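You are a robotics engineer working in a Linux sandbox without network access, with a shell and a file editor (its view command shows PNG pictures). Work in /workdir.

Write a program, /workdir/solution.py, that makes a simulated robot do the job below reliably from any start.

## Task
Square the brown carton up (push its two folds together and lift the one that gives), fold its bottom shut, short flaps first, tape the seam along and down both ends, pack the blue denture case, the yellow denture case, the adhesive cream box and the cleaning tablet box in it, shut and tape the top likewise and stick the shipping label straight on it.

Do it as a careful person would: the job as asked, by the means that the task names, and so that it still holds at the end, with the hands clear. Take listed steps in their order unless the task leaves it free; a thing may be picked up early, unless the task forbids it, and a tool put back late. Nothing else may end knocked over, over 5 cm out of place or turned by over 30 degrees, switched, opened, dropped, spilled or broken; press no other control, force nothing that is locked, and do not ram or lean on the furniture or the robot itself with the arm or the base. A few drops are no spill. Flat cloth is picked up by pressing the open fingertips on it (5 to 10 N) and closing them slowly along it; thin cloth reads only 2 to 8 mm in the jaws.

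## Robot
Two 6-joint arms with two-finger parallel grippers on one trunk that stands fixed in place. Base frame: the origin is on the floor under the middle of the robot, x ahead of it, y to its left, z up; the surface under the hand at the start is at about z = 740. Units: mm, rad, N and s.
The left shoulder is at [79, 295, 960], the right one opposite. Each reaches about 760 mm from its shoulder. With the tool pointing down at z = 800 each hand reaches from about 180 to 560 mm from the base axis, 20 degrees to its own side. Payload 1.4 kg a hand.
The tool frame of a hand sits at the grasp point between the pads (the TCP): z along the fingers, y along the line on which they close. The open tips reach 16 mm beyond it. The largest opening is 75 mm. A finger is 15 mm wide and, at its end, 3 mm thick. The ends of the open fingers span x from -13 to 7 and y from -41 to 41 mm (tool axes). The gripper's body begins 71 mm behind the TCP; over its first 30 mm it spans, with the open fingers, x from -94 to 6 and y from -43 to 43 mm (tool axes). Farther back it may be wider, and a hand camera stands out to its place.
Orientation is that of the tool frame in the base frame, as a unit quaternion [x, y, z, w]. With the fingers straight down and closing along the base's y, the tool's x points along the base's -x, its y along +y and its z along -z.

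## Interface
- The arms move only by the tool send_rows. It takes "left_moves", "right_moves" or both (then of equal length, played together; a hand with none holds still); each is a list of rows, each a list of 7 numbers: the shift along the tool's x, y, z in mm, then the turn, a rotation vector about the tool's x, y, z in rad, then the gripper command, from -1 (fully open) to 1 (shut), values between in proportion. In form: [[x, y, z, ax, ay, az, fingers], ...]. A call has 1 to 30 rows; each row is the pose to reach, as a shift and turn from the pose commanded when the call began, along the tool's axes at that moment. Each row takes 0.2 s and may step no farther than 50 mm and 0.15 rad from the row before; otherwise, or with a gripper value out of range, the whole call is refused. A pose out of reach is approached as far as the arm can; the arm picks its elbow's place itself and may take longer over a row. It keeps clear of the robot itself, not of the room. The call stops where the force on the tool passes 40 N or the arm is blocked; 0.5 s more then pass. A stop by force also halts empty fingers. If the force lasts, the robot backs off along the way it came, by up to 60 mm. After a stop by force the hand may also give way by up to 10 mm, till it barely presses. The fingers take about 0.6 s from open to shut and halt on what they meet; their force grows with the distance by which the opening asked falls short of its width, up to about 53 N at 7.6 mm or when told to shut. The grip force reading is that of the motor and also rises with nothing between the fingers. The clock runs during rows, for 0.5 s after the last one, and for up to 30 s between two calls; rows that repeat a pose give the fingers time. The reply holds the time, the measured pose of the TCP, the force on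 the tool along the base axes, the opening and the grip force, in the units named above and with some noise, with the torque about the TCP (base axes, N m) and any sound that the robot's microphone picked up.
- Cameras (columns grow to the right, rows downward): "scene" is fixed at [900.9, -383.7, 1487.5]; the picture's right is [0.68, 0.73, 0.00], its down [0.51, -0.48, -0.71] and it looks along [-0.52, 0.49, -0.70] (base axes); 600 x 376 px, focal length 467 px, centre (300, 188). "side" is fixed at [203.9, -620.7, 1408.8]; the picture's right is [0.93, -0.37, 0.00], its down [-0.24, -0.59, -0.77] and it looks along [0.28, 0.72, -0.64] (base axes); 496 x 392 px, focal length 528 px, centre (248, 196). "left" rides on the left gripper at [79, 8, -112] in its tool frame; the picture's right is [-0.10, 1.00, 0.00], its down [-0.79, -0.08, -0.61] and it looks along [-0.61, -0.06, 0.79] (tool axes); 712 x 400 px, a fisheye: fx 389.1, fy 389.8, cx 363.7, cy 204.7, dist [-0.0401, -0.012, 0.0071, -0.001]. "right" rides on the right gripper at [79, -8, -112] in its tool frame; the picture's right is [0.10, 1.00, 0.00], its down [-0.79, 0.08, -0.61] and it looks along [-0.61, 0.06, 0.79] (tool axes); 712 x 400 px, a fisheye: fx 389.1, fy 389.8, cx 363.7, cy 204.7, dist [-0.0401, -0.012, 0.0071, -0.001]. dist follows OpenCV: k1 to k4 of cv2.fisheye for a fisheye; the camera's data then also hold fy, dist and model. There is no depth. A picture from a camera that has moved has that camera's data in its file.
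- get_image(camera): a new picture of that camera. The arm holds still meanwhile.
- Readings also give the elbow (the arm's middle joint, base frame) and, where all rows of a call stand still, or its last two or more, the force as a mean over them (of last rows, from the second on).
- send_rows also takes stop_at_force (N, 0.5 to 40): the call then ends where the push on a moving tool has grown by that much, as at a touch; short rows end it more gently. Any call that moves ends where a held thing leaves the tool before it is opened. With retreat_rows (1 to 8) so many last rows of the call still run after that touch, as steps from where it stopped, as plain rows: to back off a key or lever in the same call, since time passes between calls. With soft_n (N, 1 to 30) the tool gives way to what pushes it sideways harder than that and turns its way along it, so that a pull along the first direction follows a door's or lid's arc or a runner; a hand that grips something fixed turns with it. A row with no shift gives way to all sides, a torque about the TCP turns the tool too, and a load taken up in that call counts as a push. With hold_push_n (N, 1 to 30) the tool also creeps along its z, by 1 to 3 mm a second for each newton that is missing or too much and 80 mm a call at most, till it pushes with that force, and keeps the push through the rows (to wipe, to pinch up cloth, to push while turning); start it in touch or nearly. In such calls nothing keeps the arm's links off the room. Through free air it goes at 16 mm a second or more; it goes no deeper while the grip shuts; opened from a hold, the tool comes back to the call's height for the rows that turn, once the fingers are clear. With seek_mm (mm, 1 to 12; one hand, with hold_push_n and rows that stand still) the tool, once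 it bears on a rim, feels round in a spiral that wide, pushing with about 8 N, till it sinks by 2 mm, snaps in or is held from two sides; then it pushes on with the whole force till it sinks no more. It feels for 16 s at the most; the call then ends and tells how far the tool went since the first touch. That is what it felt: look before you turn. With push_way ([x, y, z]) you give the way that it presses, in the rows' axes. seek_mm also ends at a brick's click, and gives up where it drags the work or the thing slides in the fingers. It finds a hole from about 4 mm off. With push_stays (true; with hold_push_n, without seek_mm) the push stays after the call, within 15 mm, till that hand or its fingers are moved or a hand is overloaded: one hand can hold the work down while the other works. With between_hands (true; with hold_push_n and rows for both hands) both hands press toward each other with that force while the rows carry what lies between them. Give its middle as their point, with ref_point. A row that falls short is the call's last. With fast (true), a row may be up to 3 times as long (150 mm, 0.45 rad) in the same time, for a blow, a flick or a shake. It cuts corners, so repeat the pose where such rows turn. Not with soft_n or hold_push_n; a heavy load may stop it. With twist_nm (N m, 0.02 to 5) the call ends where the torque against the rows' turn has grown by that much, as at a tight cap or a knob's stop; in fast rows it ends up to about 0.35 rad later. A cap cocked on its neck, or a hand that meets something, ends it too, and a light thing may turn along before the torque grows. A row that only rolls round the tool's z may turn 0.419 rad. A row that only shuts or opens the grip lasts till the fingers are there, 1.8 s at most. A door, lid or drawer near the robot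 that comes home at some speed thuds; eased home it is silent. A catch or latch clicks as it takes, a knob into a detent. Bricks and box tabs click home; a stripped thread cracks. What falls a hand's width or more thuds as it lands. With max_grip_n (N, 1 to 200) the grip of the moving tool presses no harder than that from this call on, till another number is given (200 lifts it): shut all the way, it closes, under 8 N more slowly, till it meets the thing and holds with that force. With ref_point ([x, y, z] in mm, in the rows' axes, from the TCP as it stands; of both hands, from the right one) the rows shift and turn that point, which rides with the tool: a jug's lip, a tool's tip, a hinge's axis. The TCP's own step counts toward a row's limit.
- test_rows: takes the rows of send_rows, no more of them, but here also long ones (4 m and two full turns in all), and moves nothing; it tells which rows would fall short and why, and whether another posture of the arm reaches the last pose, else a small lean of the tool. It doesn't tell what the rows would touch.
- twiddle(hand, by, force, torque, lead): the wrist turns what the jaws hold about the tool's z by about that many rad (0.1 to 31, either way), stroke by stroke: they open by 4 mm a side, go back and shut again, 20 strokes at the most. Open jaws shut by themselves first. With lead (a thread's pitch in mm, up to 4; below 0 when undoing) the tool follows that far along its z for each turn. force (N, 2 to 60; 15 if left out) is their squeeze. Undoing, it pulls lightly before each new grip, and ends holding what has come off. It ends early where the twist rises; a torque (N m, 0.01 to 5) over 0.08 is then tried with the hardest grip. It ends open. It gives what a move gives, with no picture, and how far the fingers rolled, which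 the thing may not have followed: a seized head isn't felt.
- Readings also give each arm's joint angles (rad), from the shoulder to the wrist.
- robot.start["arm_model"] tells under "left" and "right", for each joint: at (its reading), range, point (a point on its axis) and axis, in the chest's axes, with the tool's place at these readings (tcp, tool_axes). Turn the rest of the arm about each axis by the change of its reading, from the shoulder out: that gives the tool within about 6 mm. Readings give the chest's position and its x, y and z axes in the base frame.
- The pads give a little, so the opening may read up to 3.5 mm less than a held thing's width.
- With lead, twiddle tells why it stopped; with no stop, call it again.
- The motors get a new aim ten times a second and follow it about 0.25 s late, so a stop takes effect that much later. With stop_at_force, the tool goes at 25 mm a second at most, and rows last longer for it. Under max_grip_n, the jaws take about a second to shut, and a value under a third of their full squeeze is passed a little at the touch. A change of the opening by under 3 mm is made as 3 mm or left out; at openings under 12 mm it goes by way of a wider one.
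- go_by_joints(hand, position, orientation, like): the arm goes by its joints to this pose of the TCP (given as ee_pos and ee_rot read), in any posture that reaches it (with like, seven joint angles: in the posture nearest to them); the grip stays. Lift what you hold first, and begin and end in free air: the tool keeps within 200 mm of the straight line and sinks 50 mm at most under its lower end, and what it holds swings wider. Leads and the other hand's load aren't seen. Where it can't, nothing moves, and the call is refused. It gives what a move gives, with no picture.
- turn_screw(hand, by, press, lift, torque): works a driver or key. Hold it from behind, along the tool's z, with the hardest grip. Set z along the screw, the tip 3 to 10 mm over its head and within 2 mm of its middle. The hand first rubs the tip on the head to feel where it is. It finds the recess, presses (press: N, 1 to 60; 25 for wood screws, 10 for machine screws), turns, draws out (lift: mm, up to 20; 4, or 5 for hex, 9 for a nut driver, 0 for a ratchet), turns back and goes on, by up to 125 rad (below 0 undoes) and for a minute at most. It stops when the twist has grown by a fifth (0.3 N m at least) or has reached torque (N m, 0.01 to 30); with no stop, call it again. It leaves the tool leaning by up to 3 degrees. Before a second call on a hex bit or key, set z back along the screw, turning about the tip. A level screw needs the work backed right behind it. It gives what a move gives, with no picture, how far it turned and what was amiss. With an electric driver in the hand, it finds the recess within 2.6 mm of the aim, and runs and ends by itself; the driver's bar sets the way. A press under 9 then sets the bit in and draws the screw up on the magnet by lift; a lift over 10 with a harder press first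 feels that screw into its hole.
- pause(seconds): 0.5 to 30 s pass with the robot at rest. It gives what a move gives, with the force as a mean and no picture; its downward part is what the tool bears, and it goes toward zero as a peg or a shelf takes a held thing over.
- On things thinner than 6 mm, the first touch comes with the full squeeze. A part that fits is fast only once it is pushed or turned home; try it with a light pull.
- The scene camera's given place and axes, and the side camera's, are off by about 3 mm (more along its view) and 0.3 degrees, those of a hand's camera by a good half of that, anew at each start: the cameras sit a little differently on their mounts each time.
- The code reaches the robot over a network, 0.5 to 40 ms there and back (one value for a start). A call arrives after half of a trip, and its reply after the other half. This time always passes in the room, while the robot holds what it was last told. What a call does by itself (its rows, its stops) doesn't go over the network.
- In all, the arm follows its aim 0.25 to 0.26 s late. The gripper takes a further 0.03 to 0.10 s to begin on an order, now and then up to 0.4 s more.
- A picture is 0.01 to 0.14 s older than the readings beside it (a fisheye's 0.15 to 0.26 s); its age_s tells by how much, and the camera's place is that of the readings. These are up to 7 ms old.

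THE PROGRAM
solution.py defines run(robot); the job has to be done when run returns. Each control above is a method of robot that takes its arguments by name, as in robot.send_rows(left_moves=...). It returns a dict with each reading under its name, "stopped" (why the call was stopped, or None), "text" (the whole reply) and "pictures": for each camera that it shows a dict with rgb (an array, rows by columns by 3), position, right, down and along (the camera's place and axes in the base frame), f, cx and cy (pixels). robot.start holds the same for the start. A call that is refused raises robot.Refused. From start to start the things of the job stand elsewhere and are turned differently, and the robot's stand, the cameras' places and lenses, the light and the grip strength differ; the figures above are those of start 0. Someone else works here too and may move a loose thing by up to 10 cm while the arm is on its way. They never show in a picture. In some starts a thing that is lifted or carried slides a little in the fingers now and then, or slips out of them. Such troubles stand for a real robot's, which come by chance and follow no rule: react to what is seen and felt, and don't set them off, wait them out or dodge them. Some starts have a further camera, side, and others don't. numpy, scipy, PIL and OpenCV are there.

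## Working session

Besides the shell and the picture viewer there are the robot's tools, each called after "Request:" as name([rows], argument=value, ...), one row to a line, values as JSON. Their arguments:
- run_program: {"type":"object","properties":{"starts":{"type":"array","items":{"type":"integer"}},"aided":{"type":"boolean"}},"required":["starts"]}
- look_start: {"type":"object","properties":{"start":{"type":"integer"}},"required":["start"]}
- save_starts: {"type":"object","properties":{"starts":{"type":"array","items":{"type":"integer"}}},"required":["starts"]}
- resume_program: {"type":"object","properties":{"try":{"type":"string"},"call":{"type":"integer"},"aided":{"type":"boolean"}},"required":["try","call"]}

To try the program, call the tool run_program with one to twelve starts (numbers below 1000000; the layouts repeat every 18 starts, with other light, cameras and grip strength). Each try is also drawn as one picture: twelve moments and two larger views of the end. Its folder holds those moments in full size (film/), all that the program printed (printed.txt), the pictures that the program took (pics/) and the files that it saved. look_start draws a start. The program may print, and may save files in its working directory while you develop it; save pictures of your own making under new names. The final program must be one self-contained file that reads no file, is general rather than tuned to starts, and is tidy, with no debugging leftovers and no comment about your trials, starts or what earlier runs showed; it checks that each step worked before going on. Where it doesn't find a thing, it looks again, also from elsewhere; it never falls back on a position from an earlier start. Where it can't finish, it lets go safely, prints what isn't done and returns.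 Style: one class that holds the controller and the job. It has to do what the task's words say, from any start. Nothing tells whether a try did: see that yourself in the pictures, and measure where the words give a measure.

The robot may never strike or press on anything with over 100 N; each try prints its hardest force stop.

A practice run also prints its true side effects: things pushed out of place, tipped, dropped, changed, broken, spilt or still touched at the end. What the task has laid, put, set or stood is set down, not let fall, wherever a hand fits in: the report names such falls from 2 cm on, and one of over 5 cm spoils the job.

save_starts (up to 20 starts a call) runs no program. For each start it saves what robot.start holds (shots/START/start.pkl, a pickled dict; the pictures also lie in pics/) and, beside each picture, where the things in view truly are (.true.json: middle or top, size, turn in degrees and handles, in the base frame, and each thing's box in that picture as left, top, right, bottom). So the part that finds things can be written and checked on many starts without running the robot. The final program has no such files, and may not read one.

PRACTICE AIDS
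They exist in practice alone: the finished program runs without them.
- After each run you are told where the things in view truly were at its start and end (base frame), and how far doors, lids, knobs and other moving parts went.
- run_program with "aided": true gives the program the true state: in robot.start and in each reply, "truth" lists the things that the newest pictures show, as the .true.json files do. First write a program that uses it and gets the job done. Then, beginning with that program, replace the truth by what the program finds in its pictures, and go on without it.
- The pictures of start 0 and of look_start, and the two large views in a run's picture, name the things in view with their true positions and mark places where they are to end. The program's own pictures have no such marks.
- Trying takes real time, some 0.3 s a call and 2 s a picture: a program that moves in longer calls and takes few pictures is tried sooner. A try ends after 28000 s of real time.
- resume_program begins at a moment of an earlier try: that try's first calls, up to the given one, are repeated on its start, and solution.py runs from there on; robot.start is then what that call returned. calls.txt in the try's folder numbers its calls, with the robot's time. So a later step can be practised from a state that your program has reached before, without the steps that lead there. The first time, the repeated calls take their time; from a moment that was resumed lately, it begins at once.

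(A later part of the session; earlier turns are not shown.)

```bash
cd /workdir && cat f/00_head* f/05_things* f/20_arm*
```

```text
"""Builds a flat carton, packs it, tapes it shut and labels it, with two soft arms.

Lengths are in mm, angles in degrees, forces in N. A pose is a pair of a place and axes, a box is a pose with half sizes.
The geometry takes any leading dimensions, so that whole paths, and many candidates for them, are worked out at once.
"""
import contextlib
import itertools

import cv2
import numpy as np
from scipy import ndimage
from scipy.spatial.transform import Rotation

rad, deg = np.radians, np.degrees
EX, EY, EZ = EYE = np.eye(3)
HANDS = ("left", "right")
SIDE = {"left": 1.0, "right": -1.0}
OTHER = {"left": "right", "right": "left"}
TABLE = 740.0

JOINT_LOW = np.array([-148, -88, 2, -88, 2, -118.0])
JOINT_HIGH = np.array([173, 118, 175, 88, 178, 118.0])
STIFFNESS = rad([80, 80, 80, 10, 10, 10])  # N m for each degree
MOST_TORQUE = np.array([5, 6, 5, 2.5, 2.5, 1.2])

# An arm's error: six joint offsets, its shift, its pitch, the wrist's softness, and its camera's shift and turn.
USUAL_ERROR = np.array([0, 0.6, 0, 1.0, 0, 0, 1, 0, 2, -0.8, 0.9, 0, 0, 0, 0, 0, 0])
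ERROR_SPREAD = np.array([0.4, 0.4, 0.4, 2.5, 2, 2.5, 2, 4, 1.5, 0.3, 0.2, 1.7, 1.7, 1.7, 0.17, 0.17, 0.17])

# Spheres (x, y, z, radius) in the tool's axes; a finger's y counts from its pad.
FINGER = np.array([(-3, 1.5, 14, 2), (5, 1.5, 14, 2), (-10, 3, 4, 3), (4, 3, 4, 3), (-19, 4, -6, 4), (3, 4, -6, 4), (-27, 6, -18, 6),
                   (1, 6, -18, 6), (-35, 8, -30, 8), (-1, 8, -30, 8), (-43, 14, -50, 14), (-7, 14, -50, 14), (-84, 14, -63, 12)])
PALM = np.array([(x, y, -77, 12) for x in (-83, -44, -5) for y in (-32, 0, 32)] + [(-44, 0, z, 31) for z in (-108, -132, -156, -180)]
                + [(x, 0, x / 7 - 134, 9) for x in range(-12, 70, 11)] + [(86, 0, -126, 21)])
TIP_SPHERES = 8
TIP, HEEL = np.array([0, 0, 16.0]), np.array([-5, 0, 16.0])
TRUNK = [(np.array(box[:3]), EYE, np.array(box[3:])) for box in (
    (0, 0, 825, 190, 440, 37), (0, 0, 1200, 40, 40, 400), (60, 300, 940, 61, 52, 85), (60, -300, 940, 61, 52, 85))]


def vec(*parts):
    return np.stack(np.broadcast_arrays(*parts), -1).astype(float)


def size(v):
    return np.linalg.norm(v, axis=-1)


def unit(v):
    return v / size(v)[..., None]


def times(amount, v):
    return np.asarray(amount)[..., None] * v


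def sin(angle):
    return np.sin(rad(angle))


def cos(angle):
    return np.cos(rad(angle))


def heading(v):
    return deg(np.arctan2(v[..., 1], v[..., 0]))


def wrap(angle, period=360):
    return (angle + period / 2) % period - period / 2


def turn(axis, angle):
    skew, angle = np.cross(EYE, np.asarray(axis)[..., None, :]), np.asarray(angle)[..., None, None]
    return EYE + sin(angle) * skew + (1 - cos(angle)) * (skew @ skew)


def spin(v):
    """The turn about v by its length."""
    return turn(v / (size(v)[..., None] + 1e-12), size(v))


def spun(axes):
    return deg(Rotation.from_matrix(axes.reshape(-1, 3, 3)).as_rotvec()).reshape(axes.shape[:-1])


def back(axes):
    return np.swapaxes(axes, -1, -2)


def apply(axes, v):
    return (axes @ np.asarray(v, float)[..., None])[..., 0]


def frame(z, y):
    z, y = np.broadcast_arrays(unit(z), y)
    y = unit(y - times((y * z).sum(-1), z))
    return np.stack([np.cross(y, z), y, z], -1)


def leaning(x, y, roll):
    """The tool pointing down, rolled about the vertical and then leant toward x and y."""
    return spin(vec(y, np.negative(x), 0)) @ turn(EZ, roll) @ frame(-EZ, EY)


def within(outer, inner):
    """A pose or box given in the axes of another pose."""
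    return (outer[0] + apply(outer[1], inner[0]), outer[1] @ inner[1], *inner[2:])


def inverse(pose):
    return -apply(back(pose[1]), pose[0]), back(pose[1])


def shifted(pose, by):
    return (pose[0] + by, *pose[1:])


def grown(box, by):
    return box[0], box[1], box[2] + by


def withdrawn(pose, by):
    """The tool drawn back along its fingers."""
    return pose[0] - times(by, pose[1][..., 2]), pose[1]


def tool_at(point, axes, spot=TIP):
    """The pose at which that spot of the tool lies on the point."""
    return point - apply(axes, spot), axes


def rows(path):
    """The path with as many places as axes, and at least one row."""
    shape = np.broadcast_shapes(path[0].shape[:-1], path[1].shape[:-2], (1,))
    return np.broadcast_to(path[0], shape + (3,)), np.broadcast_to(path[1], shape + (3, 3))


def row(path, index):
    places, axes = rows(path)
    return places[..., index, :], axes[..., index, :, :]


def joined(*paths):
    paths = [rows(path) for path in paths]
    lead = np.broadcast_shapes(*(path[0].shape[:-2] for path in paths))
    return tuple(np.concatenate([np.broadcast_to(path[k], lead + path[k].shape[-2 - k:]) for path in paths], -2 - k) for k in (0, 1))


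def least(*values):
    return np.min(np.broadcast_arrays(*values), 0)


def chain(hand, q):
    """The tool's pose, the axes behind joint 4, and the places of shoulder, elbow, joint 4 and wrist."""
    side = SIDE[hand]
    base = turn(EZ, -side * q[..., 0])
    points = [vec(60, 300 * side, 960) + 20 * base[..., 0]]
    for k, link in enumerate(((0, 0, 264), (-60, 0, 245), (0, 0, 74))):
        axes = base @ turn(EY, q[..., 1:k + 2].sum(-1))
        points.append(points[-1] + apply(axes, link))
    tool = axes @ turn(EX, side * (90 - q[..., 4])) @ turn(EZ, -side * q[..., 5])
    return (points[-1] + apply(tool, (44, 0, 166.3)), tool), axes, points


def solve(hand, pose):
    """The joint angles for a pose, and how much farther the arm could stretch."""
    side, forearm, crook = SIDE[hand], np.hypot(245, 60), deg(np.arctan2(60, 245))
    wrist = pose[0] - apply(pose[1], (44, 0, 166.3)) - vec(60, 300 * side, 960)
    axes = turn(EZ, -heading(wrist)) @ pose[1]
    lean, swing = (heading(axes[..., ::-2, 2]) + 30) % 360 - 30, deg(np.arcsin(np.clip(-axes[..., 1, 2], -1, 1)))
    roll = heading((turn(EX, -swing) @ turn(EY, -lean) @ axes)[..., 0])
    reach = vec(wrist[..., 2] - 74 * cos(lean), size(wrist[..., :2]) - 20 - 74 * sin(lean))
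    bend = deg(np.arccos(np.clip((size(reach) ** 2 - 264 ** 2 - forearm ** 2) / (2 * 264 * forearm), -1, 1)))
    upper = heading(reach) - heading(vec(264 + forearm * cos(bend), forearm * sin(bend)))
    q = vec(-side * heading(wrist), upper, bend + crook, lean - upper - bend - crook, 90 - side * swing, -side * roll)
    return q, 264 + forearm - size(reach)


def jacobian(hand, q, spot):
    """For each joint, how a spot of the tool shifts (m) and turns for each rad."""
    tool, axes, (shoulder, elbow, fourth, wrist) = chain(hand, q)
    side, point = SIDE[hand], tool[0] + apply(tool[1], spot)
    joints = [(-side * EZ, vec(60, 300 * side, 0)), (axes[..., 1], shoulder), (axes[..., 1], elbow), (axes[..., 1], fourth),
              (-side * axes[..., 0], wrist), (-side * tool[1][..., 2], wrist)]
    return np.stack([np.concatenate(np.broadcast_arrays(np.cross(axis, point - at) / 1000, axis), -1) for axis, at in joints], -2)


def burden(q):
    """The torques of the arm's own weight."""
    lean, swing = q[..., 1:4].sum(-1), q[..., 4] - 90
    wrist = sin(lean) * (0.69 + 0.62 * cos(swing))
    elbow = wrist + 4.5 * sin(q[..., 1] + q[..., 2] - 14)
    return vec(0, elbow + 7.2 * sin(q[..., 1]), elbow, wrist, 0.62 * sin(swing) * cos(lean), 0)


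def friction(q, torque):
    """The joints' friction while they exert that torque besides bearing the arm."""
    return (0.38, 0.35, 0.3, 0.06, 0.06, 0.07) + abs(burden(q) - torque) * (0, 0.1, 0.1, 0.04, 0.12, 0)


def sag(q, error):
    """How far the links stand from where the motors read, by their offsets and their weight."""
    torque = burden(q)
    return error[:6] + np.where(np.arange(6) < 3, 0.03 * torque, error[10] * (0.37 * torque + 0.12 * np.tanh(torque / 0.05)))


def mounting(error):
    pivot, axes = vec(60, 0, 960), turn(EY, error[9])
    return pivot + error[6:9] - axes @ pivot, axes


def true_pose(hand, q, error):
    return within(mounting(error), chain(hand, q + sag(q, error))[0])


def arm_error(hand, home, shares=0):
    """The error that is off the usual one by those shares of its spread. Its shift counts at the tool, in the home posture."""
    error = USUAL_ERROR + ERROR_SPREAD * shares
    error[6:9] += error[6:9] + chain(hand, home)[0][0] - true_pose(hand, home, error)[0]
    return error


def motor_angles(hand, pose, error):
    """What the motors read at a true pose, and the margin to the nearest limit."""
    q, spare = solve(hand, within(inverse(mounting(error)), pose))
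    q = q - sag(q - error[:6], error)
    return q, np.minimum(np.minimum(q - JOINT_LOW, JOINT_HIGH - q).min(-1), spare / 2)


def box_gap(spheres, box):
    """For each pose and sphere, its distance from the box."""
    x, y, z = np.moveaxis(abs((spheres[0] - np.asarray(box[0])[..., None, :]) @ box[1]) - box[2], -1, 0)
    return np.sqrt(sum(np.maximum(out, 0) ** 2 for out in (x, y, z))) + np.maximum(np.maximum(x, y), z).clip(max=0) - spheres[1]


def sphere_gap(one, other):
    here, there = np.float32(one[0]), np.float32(back(other[0]))
    square = -2 * here @ there + (here ** 2).sum(-1, keepdims=True) + (there ** 2).sum(-2, keepdims=True)
    return ((np.sqrt(abs(square)) - np.float32(other[1])).min(-1) - one[1]).min(-1)


def all_of(spheres):
    """The spheres of a whole path as one set."""
    return spheres[0].reshape(1, -1, 3), np.resize(spheres[1], spheres[0].size // 3)


def search(score, *bounds, rounds=8, crowd=96, rival=-np.inf):
    """The parameters within the bounds that score highest, and that score; it gives up when far behind a rival score.
    score gets a column of values for each parameter."""
    low, high = np.array(bounds, float).T
    chance = np.random.default_rng(0)
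    tried = chance.uniform(low, high, (4 * crowd, len(low)))
    scores, bests = np.concatenate([score(*part.T[..., None]) for part in np.split(tried, 4)]), []
    for done in range(3 * rounds):
        bests.append(scores.max())
        if bests[-1] < rival - 110 / (done + 1) or done >= rounds and bests[-1] < bests[-4:][0] + 0.4:
            break
        top = np.argsort(-scores)[:crowd // 6]
        tried, scores = tried[top], scores[top]
        parents = tried[chance.integers(len(top), size=crowd) ** 2 // len(top)]
        spread = (0.7 * tried.std(0) + 0.02 * (high - low)) * chance.uniform(0.1, 1, (crowd, 1))
        new = np.clip(parents + spread * chance.normal(size=parents.shape), low, high)
        tried, scores = np.vstack([tried, new]), np.r_[scores, score(*new.T[..., None])]
    return tried[scores.argmax()], scores.max()


FACINGS = (0, 90, 180, 270)


def hinge(facing, angle):
    """The hinge of the upper flap on the wall that faces that way, folded in by the angle: x out of the flap, z to its rim."""
    return within((0, turn(EZ, facing)), (vec(70, 0, 48) if facing % 180 else vec(95, 0, 44.5), turn(EY, np.negative(angle))))


def flap(carton, facing, angle):
    return within(within(carton, hinge(facing, angle)), (vec(0, 0, 35), EYE, vec(1.75, 95 if facing % 180 else 67, 35)))


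def on_flap(carton, facing, angle, along, out):
    return within(within(carton, hinge(facing, angle)), (vec(3, along, out), EYE))[0]


def flap_grip(carton, facing, angle, slant, along, out=52, side=-1):
    """The jaws round a flap, the fingers slanting along its hinge. side tells which way round they are."""
    return within(within(carton, hinge(facing, angle)), (vec(0, along, out), frame(vec(0, sin(slant), -cos(slant)), times(np.sign(side), EX))))


def holder_skew(carton):
    """How far the right hand, holding the seam shut, turns from square across it to suit its wrist."""
    (x, y, z), yaw = np.moveaxis(carton[0], -1, 0), heading(carton[1][..., 0])
    return np.clip(np.clip(yaw, 4 + y / 11, 151 - 0.16 * x - 0.07 * z - ((y - 70) / 42) ** 2) - yaw, -10, 20)


def across_seam(carton, along, out=0, up=0, lean=38):
    """The right hand's fingers lying across the seam, or drawn out from there. They roll a little where the wrist is at its limit."""
    heel, axes = within(within(carton, level(along, 0, holder_skew(carton), 46)), (vec(0, 16 - out, up), frame(vec(0, sin(lean), -cos(lean)), EX)))
    excess = np.clip(solve("right", tool_at(heel, axes))[0][..., 5] - 107, 0, lean / 2 - 11)
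    return tool_at(heel, axes @ turn(EZ, -excess), HEEL)


def body(carton, above=48):
    """The standing carton's box from the table up to that height over its middle."""
    below = carton[0][..., 2].max() - TABLE
    return within(carton, (vec(0, 0, (above - below) / 2), EYE, vec(97, 72, (above + below) / 2)))


# The tape gun's axes: x toward its roller, y toward its roll, z up as it lies.
ROLLER = vec(142, -47, 0)
GUN_WEIGHT = 4.7
GUN_SPHERES = np.array([(x, -15, 0, 18) for x in (-140, -112, -84, -56)] + [(35, 12, 0, 56), (-20, -15, -10, 22), (95, -30, -22, 12), (125, -25, 0, 14)]
                       + [(142, -47, z, 13) for z in (-17, 0, 17)])
DROOPED_ROLLER = np.array([(120, -25, -60, 14), (132, -47, -75, 13)])

# The roller's way over the carton: along, up, the gun's slope, and its push along and up.
SEAM = {"near end": [(-135, 70, 82, 0, 0), (-122, 12, 82, 0, 0), (-111, 12, 82, 0, 0), (-110, 12, 82, 4.5, 0), (-110, 42, 88, 4.5, 0)],
        "near top": [(-111, 42, 88, 0, 0), (-118, 48, 88, 0, 0), (-112, 73, 88, 0, 0), (-86, 73, 88, 0, 0), (-84, 64, 88, 0, 0), (-84, 63, 88, 0, -5), (-40, 63, 85, 0, -5)],
        "top": [(86, 63, 42, 0, -6), (86, 64, 42, 0, 0)],
        "far end": [(97, 71, 40, 0, 0), (121, 64, 36, 0, 0), (121, 40, 36, 0, 0), (111, 38, 36, 0, 0), (110, 38, 36, -4.5, 0), (110, 12, 36, -4.5, 0)],
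        "cut": [(112, 12, 62, -4, 0)]}


def gun_grip(facing):
    """The jaws round the gun's handle, with the hand's camera toward the roller (1) or away from it (-1)."""
    return vec(-54 + 10 * facing, -16.5, -4 - 3 * facing), frame(-EZ, -facing * EY)


def gun_on(carton, along, up, slope, swing):
    """The gun with its roller at that place in the plane of the seam. Toward the ends it is swung out of that plane, to ease the arm."""
    return within(carton, tool_at(vec(along, 0, up), turn(EZ, swing * along / 110) @ frame(EY, vec(-sin(slope), 0, cos(slope))), ROLLER))


GOODS = {"blue denture case": vec(78, 58, 36), "yellow denture case": vec(78, 58, 36), "cleaning tablet box": vec(70, 45, 34),
         "adhesive cream box": vec(105, 30, 24)}
# Where each lies in the carton: along, across, the height under it, its turn, and its play lengthwise.
SLOTS = dict(zip(GOODS, ((53, 0, -42, 90, 20), (-28, -29, -42, 0, 5), (-28, 34, -42, 0, 5), (-17, 0, -6, 90, 5))))
LOOSE_GRIP = (26, 62, 16, 26)
SPREAD = -15
CORNERS = vec(*np.meshgrid((-1, 1), (-1, 1), (-1, 1), indexing="ij")).reshape(8, 3)
BULKS = {None: np.zeros((0, 4)), "gun": np.vstack([GUN_SPHERES, DROOPED_ROLLER]),
         **{name: np.c_[CORNERS * (whole / 2 - 8), np.full(8, 12)] for name, whole in GOODS.items()}}


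def spheres_at(path, spheres):
    return path[0][..., None, :] + spheres[:, :3] @ back(path[1]), spheres[:, 3]


def walls(carton):
    """The open carton's sides and flaps."""
< truncated lines 350-498 >
...lf, hand):
        return deg(np.delete(self.now[hand + "_joint angles"], 2))

    def lag(self, hand):
        return solve(hand, self.sent[hand])[0] - self.angles(hand)

    def link_angles(self, hand):
        """The motors' angles, less what the gears give under the load."""
        lag = self.lag(hand)
        return self.angles(hand) - 0.04 * lag - vec(0.12, 0, 0, 0, 0, 0) * np.tanh(10 * lag)

    def pose(self, hand):
        return true_pose(hand, self.link_angles(hand), self.error[hand])

    def point(self, hand, spot=TIP):
        return within(self.pose(hand), (spot, EYE))[0]

    def behind(self, hand):
        return size(self.pose(hand)[0] - self.goal[hand][0])

    def torque(self, hand, q, load):
        return apply(jacobian(hand, q, load[1])[..., :3], load[0])

    def resume(self, hand):
        """Makes the pose where the hand stands its command again."""
        place, axes = self.sent[hand] = self.reading(hand)
        try:
            self.call("go_by_joints", hand=hand, position=place.tolist(), orientation=Rotation.from_matrix(axes).as_quat().tolist())
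        except self.robot.Refused:
            pass
        self.goal[hand], self.bias[hand] = self.pose(hand), np.zeros(6)

    def send(self, paths, **options):
        """Plays the paths' rows, each led by as much as friction and loads hold the arm back."""
        commands = {}
        for hand, path in paths.items():
            q = motor_angles(hand, joined(self.goal[hand], path), self.error[hand])[0]
            drags = []
            for change in np.diff(q, axis=0):
                self.drag[hand] = np.clip(self.drag[hand] + change / 0.2, -1, 1)
                drags.append(self.drag[hand])
            before = solve(hand, self.sent[hand])[0]
            loads = self.weight[hand], (self.push[hand][0] + self.rub[hand], self.push[hand][1])
            torque = sum(self.torque(hand, q, load) for load in loads)
            lead = self.bias[hand] + (torque + 0.75 * friction(q, torque) * (drags[:1] + drags)) / STIFFNESS
            lead += times(np.linspace(1, 0, len(q)) ** 2, before - q[0] - lead[0])
            commands[hand], self.goal[hand] = np.clip(q + lead, JOINT_LOW + 0.3, JOINT_HIGH - 0.3), row(path, -1)
        poses = [chain(hand, q)[0] for hand, q in commands.items()]
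        strides = np.max([np.maximum(size(np.diff(p, axis=0)) / 45, size(spun(back(R[:-1]) @ R[1:])) / 8) for p, R in poses], 0)
        marks = np.concatenate([k + np.arange(1, n + 1) / n for k, n in enumerate(strides.astype(int) + 1)])
        for part in np.array_split(marks, -(-len(marks) // 30)):
            moves = {}
            for hand, q in commands.items():
                path = chain(hand, vec(*(np.interp(part, np.arange(len(q)), joint) for joint in q.T)))[0]
                place, axes = within(inverse(self.sent[hand]), path)
                moves[hand + "_moves"] = np.c_[place, rad(spun(axes)), np.full(len(part), 1 - self.opening[hand] / 37.5)].tolist()
                self.sent[hand] = row(path, -1)
            self.call("send_rows", **moves, **options)
            if self.now["stopped"] or "out of reach" in self.now["text"]:
                let_go = "left the tool" in self.now["text"]
                for hand in HANDS if self.now["stopped"] else paths:
                    self.resume(hand)
                reached = sum(size(rows(path)[0] - self.goal[hand][0]) for hand, path in paths.items()).argmin()
                return let_go and self.send({hand: row(path, slice(reached, None)) for hand, path in paths.items()}, **options)
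        return True

    def spaced(self, paths, step):
        """The paths from the hands' goals on, with equal numbers of rows at most one step apart."""
        count = max(len(rows(path)[0]) for path in paths.values())
        ways = {hand: joined(self.goal[hand], row(path, np.minimum(np.arange(count), len(rows(path)[0]) - 1))) for hand, path in paths.items()}
        legs = {hand: (np.diff(p, axis=0), spun(R[1:] @ back(R[:-1]))) for hand, (p, R) in ways.items()}
        steps = np.max([np.maximum(size(shift) / step, size(swing) / min(step / 2.5, 7)) for shift, swing in legs.values()], 0).astype(int) + 1
        leg, share = np.repeat(np.arange(count), steps), np.concatenate([np.arange(1, n + 1) / n for n in steps])
        return {hand: (p[leg] + times(share, legs[hand][0][leg]), spin(times(share, legs[hand][1][leg])) @ R[leg]) for hand, (p, R) in ways.items()}

    def move(self, step=15, **paths):
        return self.send(self.spaced(paths, step))

    def correct(self, hand):
        """Leads the arm on by what it still lacks of its goal; while it pushes, only by a force across the push."""
        q, (force, spot) = self.link_angles(hand), self.push[hand]
        lack = motor_angles(hand, self.goal[hand], self.error[hand])[0] - q
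        if force.any():
            motion, plane = jacobian(hand, q, spot)[:, :3], np.linalg.svd(force[None])[2][1:]
            motion = motion @ plane.T
            rub = plane @ self.rub[hand] + 0.7 * np.linalg.solve(motion.T @ (motion / STIFFNESS[:, None]), lack @ motion)
            self.rub[hand] = rub @ plane / max(1, size(rub) / 12)
        else:
            torque = STIFFNESS * (self.bias[hand] + 0.8 * lack)
            self.bias[hand] = torque / max(1, *np.abs(torque / MOST_TORQUE)) / STIFFNESS

    def settle(self, *hands, rounds=2):
        for _ in range(rounds):
            for hand in hands:
                self.correct(hand)
            self.send({hand: self.goal[hand] for hand in hands})

    def follow(self, step=8, **paths):
        """Goes along the paths row by row, and corrects the arms after each. It ends where one is held back."""
        paths = self.spaced(paths, step)
        for k in range(len(next(iter(paths.values()))[0])):
            if not self.send({hand: row(path, k) for hand, path in paths.items()}) or max(map(self.behind, paths)) > 25:
                say("BLOCKED", self.calls, *map(self.behind, paths))  #DEV
                if getattr(self, "strict", 0) and "truth" in self.now and type(self.robot).__name__ != "Fake": self.show("", "lr"); self.peek(); raise SystemError("blocked")  #DEV
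                return False
            for hand in paths:
                self.correct(hand)
        return True

    def press(self, hand, force, spot=TIP):
        self.push[hand], self.rub[hand] = (np.array(force, float), spot), self.rub[hand] * np.any(force)

    def relax(self, *hands):
        for hand in hands:
            self.push[hand], self.rub[hand], self.bias[hand] = (np.zeros(3), TIP), np.zeros(3), np.zeros(6)

    def give_way(self, hand, most):
        """Takes the command back to the hand, if something holds that back by more than the most."""
        if self.behind(hand) > most:
            say("GIVEWAY", self.calls, self.behind(hand))  #DEV
            self.move(**{hand: self.pose(hand)})

    def jaws(self, hand, opening, **options):
        self.opening[hand] = opening
        self.send({hand: row(self.goal[hand], [0] * 5)}, **options)
        return self.now[hand + "_opening"]

    def hold(self, hand, name, seat=(np.zeros(3), EYE)):
        """Notes what the hand carries, and how that sits in it."""
        self.held[hand], self.seat[hand], self.things[name] = name, seat, []
        self.carried[hand] = np.c_[spheres_at(seat, BULKS[name])]
        self.weight[hand] = GUN_WEIGHT * (name == "gun") * EZ, within(seat, (18 * EX, EYE))[0]

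    def grips(self, hand):
        return self.now[hand + "_opening"] > 12

    def holding(self, hand, path):
        """The tool's path that takes what it carries along that path."""
        return within(path, inverse(self.seat[hand]))

    def lay(self, hand, pose):
        """Sets what the hand carries down on the table."""
        name, grip = self.held[hand], self.holding(hand, pose)
        self.travel(hand, shifted(grip, 70 * EZ))
        self.follow(15, **{hand: shifted(grip, times(vec(62, 4), EZ))})
        self.hold(hand, None)
        self.relax(hand)
        self.move(5, **{hand: grip})
        self.jaws(hand, min(self.now[hand + "_opening"] + 34, 75), max_grip_n=200)
        self.move(**{hand: withdrawn(grip, 70)})
        self.put(name, pose)

    # Keeping clear

    def spheres(self, hand, path, opening=0, laden=True):
        """Spheres that cover the arm and its load along a path, the fingertips first, and its margin to the limits."""
        path = rows(path)
        q, margin = motor_angles(hand, path, self.error[hand])
        finger = FINGER + (0, opening / 2, 0, 0)
        tool = np.vstack([np.stack([finger, finger * (1, -1, 1, 1)], 1).reshape(-1, 4), PALM] + [self.carried[hand]] * laden)
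        _, axes, (shoulder, elbow, fourth, wrist) = chain(hand, q + self.error[hand][:6])
        forearm = -230 * (axes @ turn(EY, -q[..., 3]))[..., 2]
        arm = [(wrist - 62 * axes[..., 0], 42), ((wrist + fourth) / 2 - 45 * axes[..., 0], 30), (elbow, 56), (0.4 * shoulder + 0.6 * elbow, 38)]
        arm += [(fourth + share * forearm, 43) for share in np.linspace(0, 1, 5)]
        links = np.stack([centre for centre, _ in arm], -2) + self.error[hand][6:9]
        centres = np.concatenate([path[0][..., None, :] + tool[:, :3] @ back(path[1]), links], -2)
        return centres, np.r_[tool[:, 3], [radius for _, radius in arm]], margin

    def standing(self, hand):
        return self.spheres(hand, self.goal[hand], self.opening[hand])

    def room(self, *without):
        return TRUNK + [box for name, boxes in self.things.items() if name not in without for box in boxes]

    def put(self, name, pose):
        self.at[name], self.things[name] = pose, [within(pose, box) for box in HULLS[name]]

    def put_carton(self, pose, upper=None):
        """Notes where the carton is, and how the flaps at the end that its z points to stand."""
        self.upper = self.upper if upper is None else vec(*upper)
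        below = 48 + 70 * cos(self.lower.min())
        bulk = vec(0, 0, 24 - below / 2), EYE, vec(97 + 70 * abs(sin(self.shear)), 3 + 70 * cos(self.shear), 24 + below / 2)
        self.at["carton"], self.things["carton"] = pose, [within(pose, bulk), *panels(pose, self.shear, self.upper)[1::3]]

    def gaps(self, spheres, boxes, arms=(), table=TABLE):
        """For each pose, the least distance from the limits, the table, the boxes and other arms."""
        return least(2.5 * spheres[2] - 5, (spheres[0][..., 2] - spheres[1]).min(-1) - table,
                     *(box_gap(spheres, box).min(-1) for box in boxes), *(sphere_gap(spheres, arm) - 6 for arm in arms))

    def slant_gaps(self, spheres, *boxes):
        """The same for boxes that the fingertips touch: near the tips, a small distance counts for more."""
        share = np.clip(size(spheres[0] - spheres[0][..., :4, :].mean(-2, keepdims=True)) / 150, 0.05, 1)
        return least(*((box_gap(spheres, box) / share)[..., TIP_SPHERES:].min(-1) for box in boxes))

    def plan_pair(self, arm, *bounds):
        """For each hand, the parameters at which arm gives it the best score, with its spheres clear of the other's."""
        ways, others = {}, []
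        for hand in HANDS * 2:
            def score(*way):
                spheres, own = arm(hand, *way)
                return own + least(30, *(sphere_gap(spheres, other).min(-1) for other in others)) - 30

            ways[hand], best = search(score, *bounds, crowd=64)
            others = [arm(hand, *ways[hand][:, None, None])[0]]
            say("pair", hand, ways[hand], best)  #DEV
        return ways

    def travel(self, hand, pose, opening=None, tries=2):
        """Goes through free air, along a curve of the joints that keeps clear of everything."""
        opening = self.opening[hand] if opening is None else opening
        boxes, other = self.room(), [self.standing(OTHER[hand])]
        first, last = motor_angles(hand, joined(self.goal[hand], pose), self.error[hand])[0]

        def curve(bulge, count=int(24 + abs(last - first).max() / 6)):
            t, bulge = np.linspace(0, 1, count)[:, None], vec(*bulge)
            q = first + (last - first) * t + 3 * t * (1 - t) * ((1 - t) * bulge[..., :6] + t * bulge[..., 6:])
            return true_pose(hand, np.clip(q, JOINT_LOW, JOINT_HIGH), self.error[hand])

        def score(*bulge):
            path = curve(bulge)
            gaps = self.gaps(self.spheres(hand, path, max(opening, self.opening[hand])), boxes, other)
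            run = np.cumsum(size(np.diff(path[0], axis=-2, prepend=path[0][..., :1, :])), -1)
            wanted = least(35, gaps[..., :1] + run / 4, gaps[..., -1:] + (run[..., -1:] - run) / 4)
            return ((gaps - wanted) * 50 / (wanted.clip(5) + 15)).min(-1) - np.abs(vec(*bulge)).sum((-1, -2)) / 25 - run[..., -1] / 100

        bulge, best = np.zeros(12), score(*np.zeros((12, 1, 1)))[0]
        for reach in (20, 45, 80):
            if best < -9 - reach / 10:
                bulge, best = max((bulge, best), search(score, *[(-reach, reach)] * 12, crowd=48, rounds=10), key=lambda found: found[1])
        G = self.gaps(self.spheres(hand, curve(bulge, 61), opening), boxes, other); say("travel", hand, round(best), vec(G[0], G.min(), G[-1]).round()) if best < -30 or G[-1] < -3 or G.min() < min(G[0], G[-1], 15) - 3 else 0  #DEV
        if best < -100 or self.gaps(self.spheres(hand, pose, opening), boxes, other) < -25:
            raise RuntimeError(f"the {hand} arm finds no way")
        self.relax(hand)
        self.opening[hand] = opening
        path = curve(bulge, 201)
        pace = (self.gaps(self.spheres(hand, path, opening), boxes, other)[1:] / 35).clip(0.35, 1)
        spent = np.cumsum(np.maximum(size(np.diff(path[0], axis=0)) / 28, size(spun(path[1][1:] @ back(path[1][:-1]))) / 6) / pace + 0.015)
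        marks = np.searchsorted(spent, np.linspace(0, spent[-1], int(spent[-1]) + 1)[1:]) + 1
        self.send({hand: row(path, marks)})
        self.give_way(hand, 45)
        if apart(self.goal[hand], pose) > 30:
            if tries == 1:
                raise RuntimeError(f"the {hand} arm is stopped on its way")
            self.travel(hand, pose, tries=tries - 1)

    def travel_both(self, poses, opening):
        first = max(HANDS, key=lambda hand: sphere_gap(self.spheres(hand, poses[hand], opening), self.standing(OTHER[hand])).min())
        self.make_way(first, poses[first])
        for hand in first, OTHER[first]:
            self.travel(hand, poses[hand], opening)

    def make_way(self, hand, path, *avoid):
        """Takes the other hand aside if it is near this one's path, the way there, or those spheres."""
        ends = motor_angles(hand, joined(self.goal[hand], row(path, 0)), self.error[hand])[0]
        avoid = *avoid, self.spheres(hand, joined(true_pose(hand, np.linspace(*ends, 5)[2:4], self.error[hand]), path), 45)
        if min(sphere_gap(all_of(spheres), self.standing(OTHER[hand])).min() for spheres in avoid) < 58:
            self.watch(OTHER[hand], self.at["carton"][0], *avoid, far=450)
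```

```bash
cd /workdir && sed -n 84,196p f/05_things.py; sed -n 1,40p f/20_arm.py
```

```text
    """The open carton's sides and flaps."""
    return [box for facing in FACINGS for box in (
        within(within(carton, hinge(facing, 0)), (vec(1, 0, -48), EYE, vec(2, 97 if facing % 180 else 72, 48))), flap(carton, facing, SPREAD * (facing % 180 > 0)))]


def resting(place, axes, half):
    """A tilted box with its lowest corner at the place's height."""
    return place + times(apply(np.abs(axes), half)[..., 2], EZ), axes


def label_grip(label, pitch, yaw, side, back=0):
    """The jaws above and below the label's near end. The label's x points to its far end."""
    return within(label, tool_at(vec(-41 - back, 0, 0), turn(EY, pitch) @ turn(EZ, yaw) @ frame(EX, times(np.sign(side), EZ))))


# What stands round the work, in the axes of the bench: the room's wall, its door's lever and the leaflet on its easel.
FURNITURE = {"wall": (vec(0, 898, 400), EYE, vec(2000, 500, 1000)), "lever": (vec(-355, 385, 281), EYE, vec(80, 28, 18)),
             "leaflet": within((vec(329, 75, 133), turn(EY, 35)), (vec(100, 0, 0), EYE, vec(108, 216, 168)))}
BENCH_EDGE = -165
# The edges of the bench and of the mat on it: their ends, and the direction across them.
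BENCH_RIMS = [(np.linspace(*ends, 30), across) for *ends, across in (
    ((-165, -410, 0), (-165, -10, 0), EX), ((-165, 0, 0), (-165, 400, 0), EX), ((-160, -420, 0), (440, -420, 0), EY),
    ((-160, 405, 0), (340, 405, 0), EY), ((447, -410, 0), (447, -140, 0), EX))]


def level(x, y, yaw, z=TABLE):
    return vec(x, y, z), turn(EZ, yaw)


def placing(pose):
    return vec(*pose[0][:2], heading(pose[1][:, 0]))


def apart(one, other):
    """How far two poses differ, in mm and degrees together."""
    return np.hypot(size(one[0] - other[0]), 2 * size(spun(one[1] @ back(other[1]))))


def between(first, last, share):
    return first[0] + times(share, last[0] - first[0]), spin(times(share, spun(last[1] @ back(first[1])))) @ first[1]


def outline(path, half, count=5):
    """Points along the edges of a box that goes along the path."""
    points = np.array([point for point in itertools.product(np.linspace(-1, 1, count), repeat=3) if sorted(np.abs(point))[1] == 1])
    return spheres_at(rows(path), np.c_[points * half, np.zeros(len(points))])


def clearance(spheres, boxes):
    return least(*(box_gap(spheres, box).min((-1, -2)) for box in boxes))


def box_room(path, half, boxes):
    """How far a box that goes along the path stays from those boxes."""
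    corners = np.hstack([outline(box[:2], box[2], 2)[0] for box in boxes]), 0
    return least(clearance(outline(path, half, 7), boxes), clearance(corners, [(*path, half)]))


def panels(carton, shear=0, upper=(0, 0, 0, 0), lower=(0, 0, 0, 0)):
    """The walls and flaps of a carton that is out of square by the shear, with the flaps folded in by those angles."""
    boxes = []
    for facing, *angles in zip(FACINGS, upper, lower):
        long = facing % 180 > 0
        wall = within(carton, (turn(EZ, facing + shear * long)[..., 0] * (70 if long else 95), turn(EZ, facing + shear * (not long))))
        boxes.append(within(wall, (vec(1.75, 0, 0), EYE, vec(1.75, 95 if long else 70, 48))))
        for end, angle in zip((1, -1), angles):
            crease = within(wall, (vec(0, 0, end * (48 if long else 44.5)), turn(EY, -end * np.asarray(angle))))
            boxes.append(within(crease, (vec(1.75, 0, 35 * end), EYE, vec(1.75, 95 if long else 64, 35))))
    return boxes


def lying(flat, angle):
    """The carton on a long wall, with its bottom toward the robot, opened by the angle from where it lay flat."""
    return within(flat, (vec(0, 70 - 70 * cos(angle), 3.5 + 70 * sin(angle)), frame(-EX, EZ)))


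def flat_under(x, y, yaw, angle=2):
    """Where the carton lay flat, from where its middle is."""
    return within(level(x, y, yaw), (vec(0, 70 * cos(angle) - 70, 0), EYE))


def flat_panels(x, y, yaw, angle=2):
    return panels(lying(flat_under(x, y, yaw, angle), angle), angle - 90)


# For squaring: the corner of each hand that lies in its fold, and the jaws' opening.
FOLD_SPOT = {"left": vec(7, -3, 16), "right": vec(7, -13, 16)}
FOLD_JAWS = {"left": 0, "right": 26}


def at_fold(flat, hand, along, lean, angle=2, slide=0, out=0, up=0):
    """The hand at its fold, or that far out of it and over it, when the carton has opened by the angle."""
    if hand == "left":
        point, lean = vec(along, 165 - slide + out + 0 * angle, 3.2 + up), (lean[0], lean[1] - least(slide / 6, 20))
    else:
        point = vec(along, -25 - 140 * cos(angle) - slide - out, 4.4 + 140 * sin(angle) + up)
    return within(flat, tool_at(point, turn(EX, lean[1]) @ leaning(lean[0], 0, 0), FOLD_SPOT[hand]))


# The boxes that bear each thing's colour, and the height at which it lies.
CASE = [(np.zeros(3), EYE, vec(*half, 18)) for half in ((39, 19), (35.5, 25.5), (29, 29))]
SHAPES = {"gun": ([(vec(x, -16.5, 0), EYE, vec(16.2, 10.3, 15.5)) for x in (-137, -104.5, -72, -39.5)]
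                  + [(vec(35, 9.5, 25), turn(EZ, yaw), vec(34, 14, 1)) for yaw in (0, 45, 90, 135)], 29),
          "tape": ([(ROLLER - 6 * EX, EYE, vec(16, 9, 24))], 29), "label": ([(np.zeros(3), EYE, vec(57, 38, 0.3))], 75),
          "blue denture case": (CASE, 18), "yellow denture case": (CASE, 18),
          "cleaning tablet box": ([(np.zeros(3), EYE, vec(35, 22.5, 17))], 17), "adhesive cream box": ([(11.5 * EZ, EYE, vec(52.5, 15, 0.5))], 12)}
# The boxes that the arms keep clear of. The label's first is its feeder.
HULLS = {"gun": [(vec(-87, -16, 0), EYE, vec(67, 12, 18)), (vec(35, 10, 0), EYE, vec(53, 53, 29)), (vec(115, -35, 0), EYE, vec(40, 25, 29))],
         "label": [(vec(26, 0, -37), EYE, vec(59, 60, 38)), *SHAPES["label"][0]], **{name: [(np.zeros(3), EYE, whole / 2)] for name, whole in GOODS.items()}}


def shape(name, pose):
    return [within(pose, box) for box in SHAPES[name][0]]


class Packer:
    """The controller of both arms, and the job."""

    def __init__(self, robot):
        self.robot, self.now = robot, robot.start
        self.home = {hand: self.angles(hand) for hand in HANDS}
        self.error = {hand: arm_error(hand, self.home[hand]) for hand in HANDS}
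        self.sent = {hand: self.reading(hand) for hand in HANDS}
        self.goal = {hand: self.pose(hand) for hand in HANDS}
        self.opening = {hand: min(self.now[hand + "_opening"], 75) for hand in HANDS}
        self.bias = {hand: np.zeros(6) for hand in HANDS}
        self.drag = {hand: np.zeros(6) for hand in HANDS}
        self.push = {hand: (np.zeros(3), TIP) for hand in HANDS}
        self.rub = {hand: np.zeros(3) for hand in HANDS}
        self.held, self.seat, self.carried, self.weight = {}, {}, {}, {}
        self.mount = {hand: within(inverse(chain(hand, self.home[hand])[0]), camera_pose(self.now["pictures"][hand])) for hand in HANDS}
        self.offset = {camera: np.zeros(3) for camera in self.now["pictures"] if camera not in HANDS}
        self.grey, self.at, self.things, self.load, self.heard = {}, {}, {}, {}, ""
        self.upper, self.lower, self.shear, self.maybe = np.zeros(4), np.zeros(4), -88, []
        self.bench = self.station = level(420, 110, 0)
        self.gun_home, self.higher = None, 1
        for hand in HANDS:
            self.hold(hand, None)

    # The arms

    def call(self, name, **arguments):
        self.now = {**self.now, **getattr(self.robot, name)(**arguments)}
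        self.heard += "".join(line for line in self.now["text"].splitlines() if line.startswith("heard"))
        self.noted(name, arguments)  #DEV

    def reading(self, hand):
        return vec(*self.now[hand + "_ee_pos"]), Rotation.from_quat(self.now[hand + "_ee_rot"]).as_matrix()

    def angles(self, hand):
        return deg(np.delete(self.now[hand + "_joint angles"], 2))

    def lag(self, hand):
```

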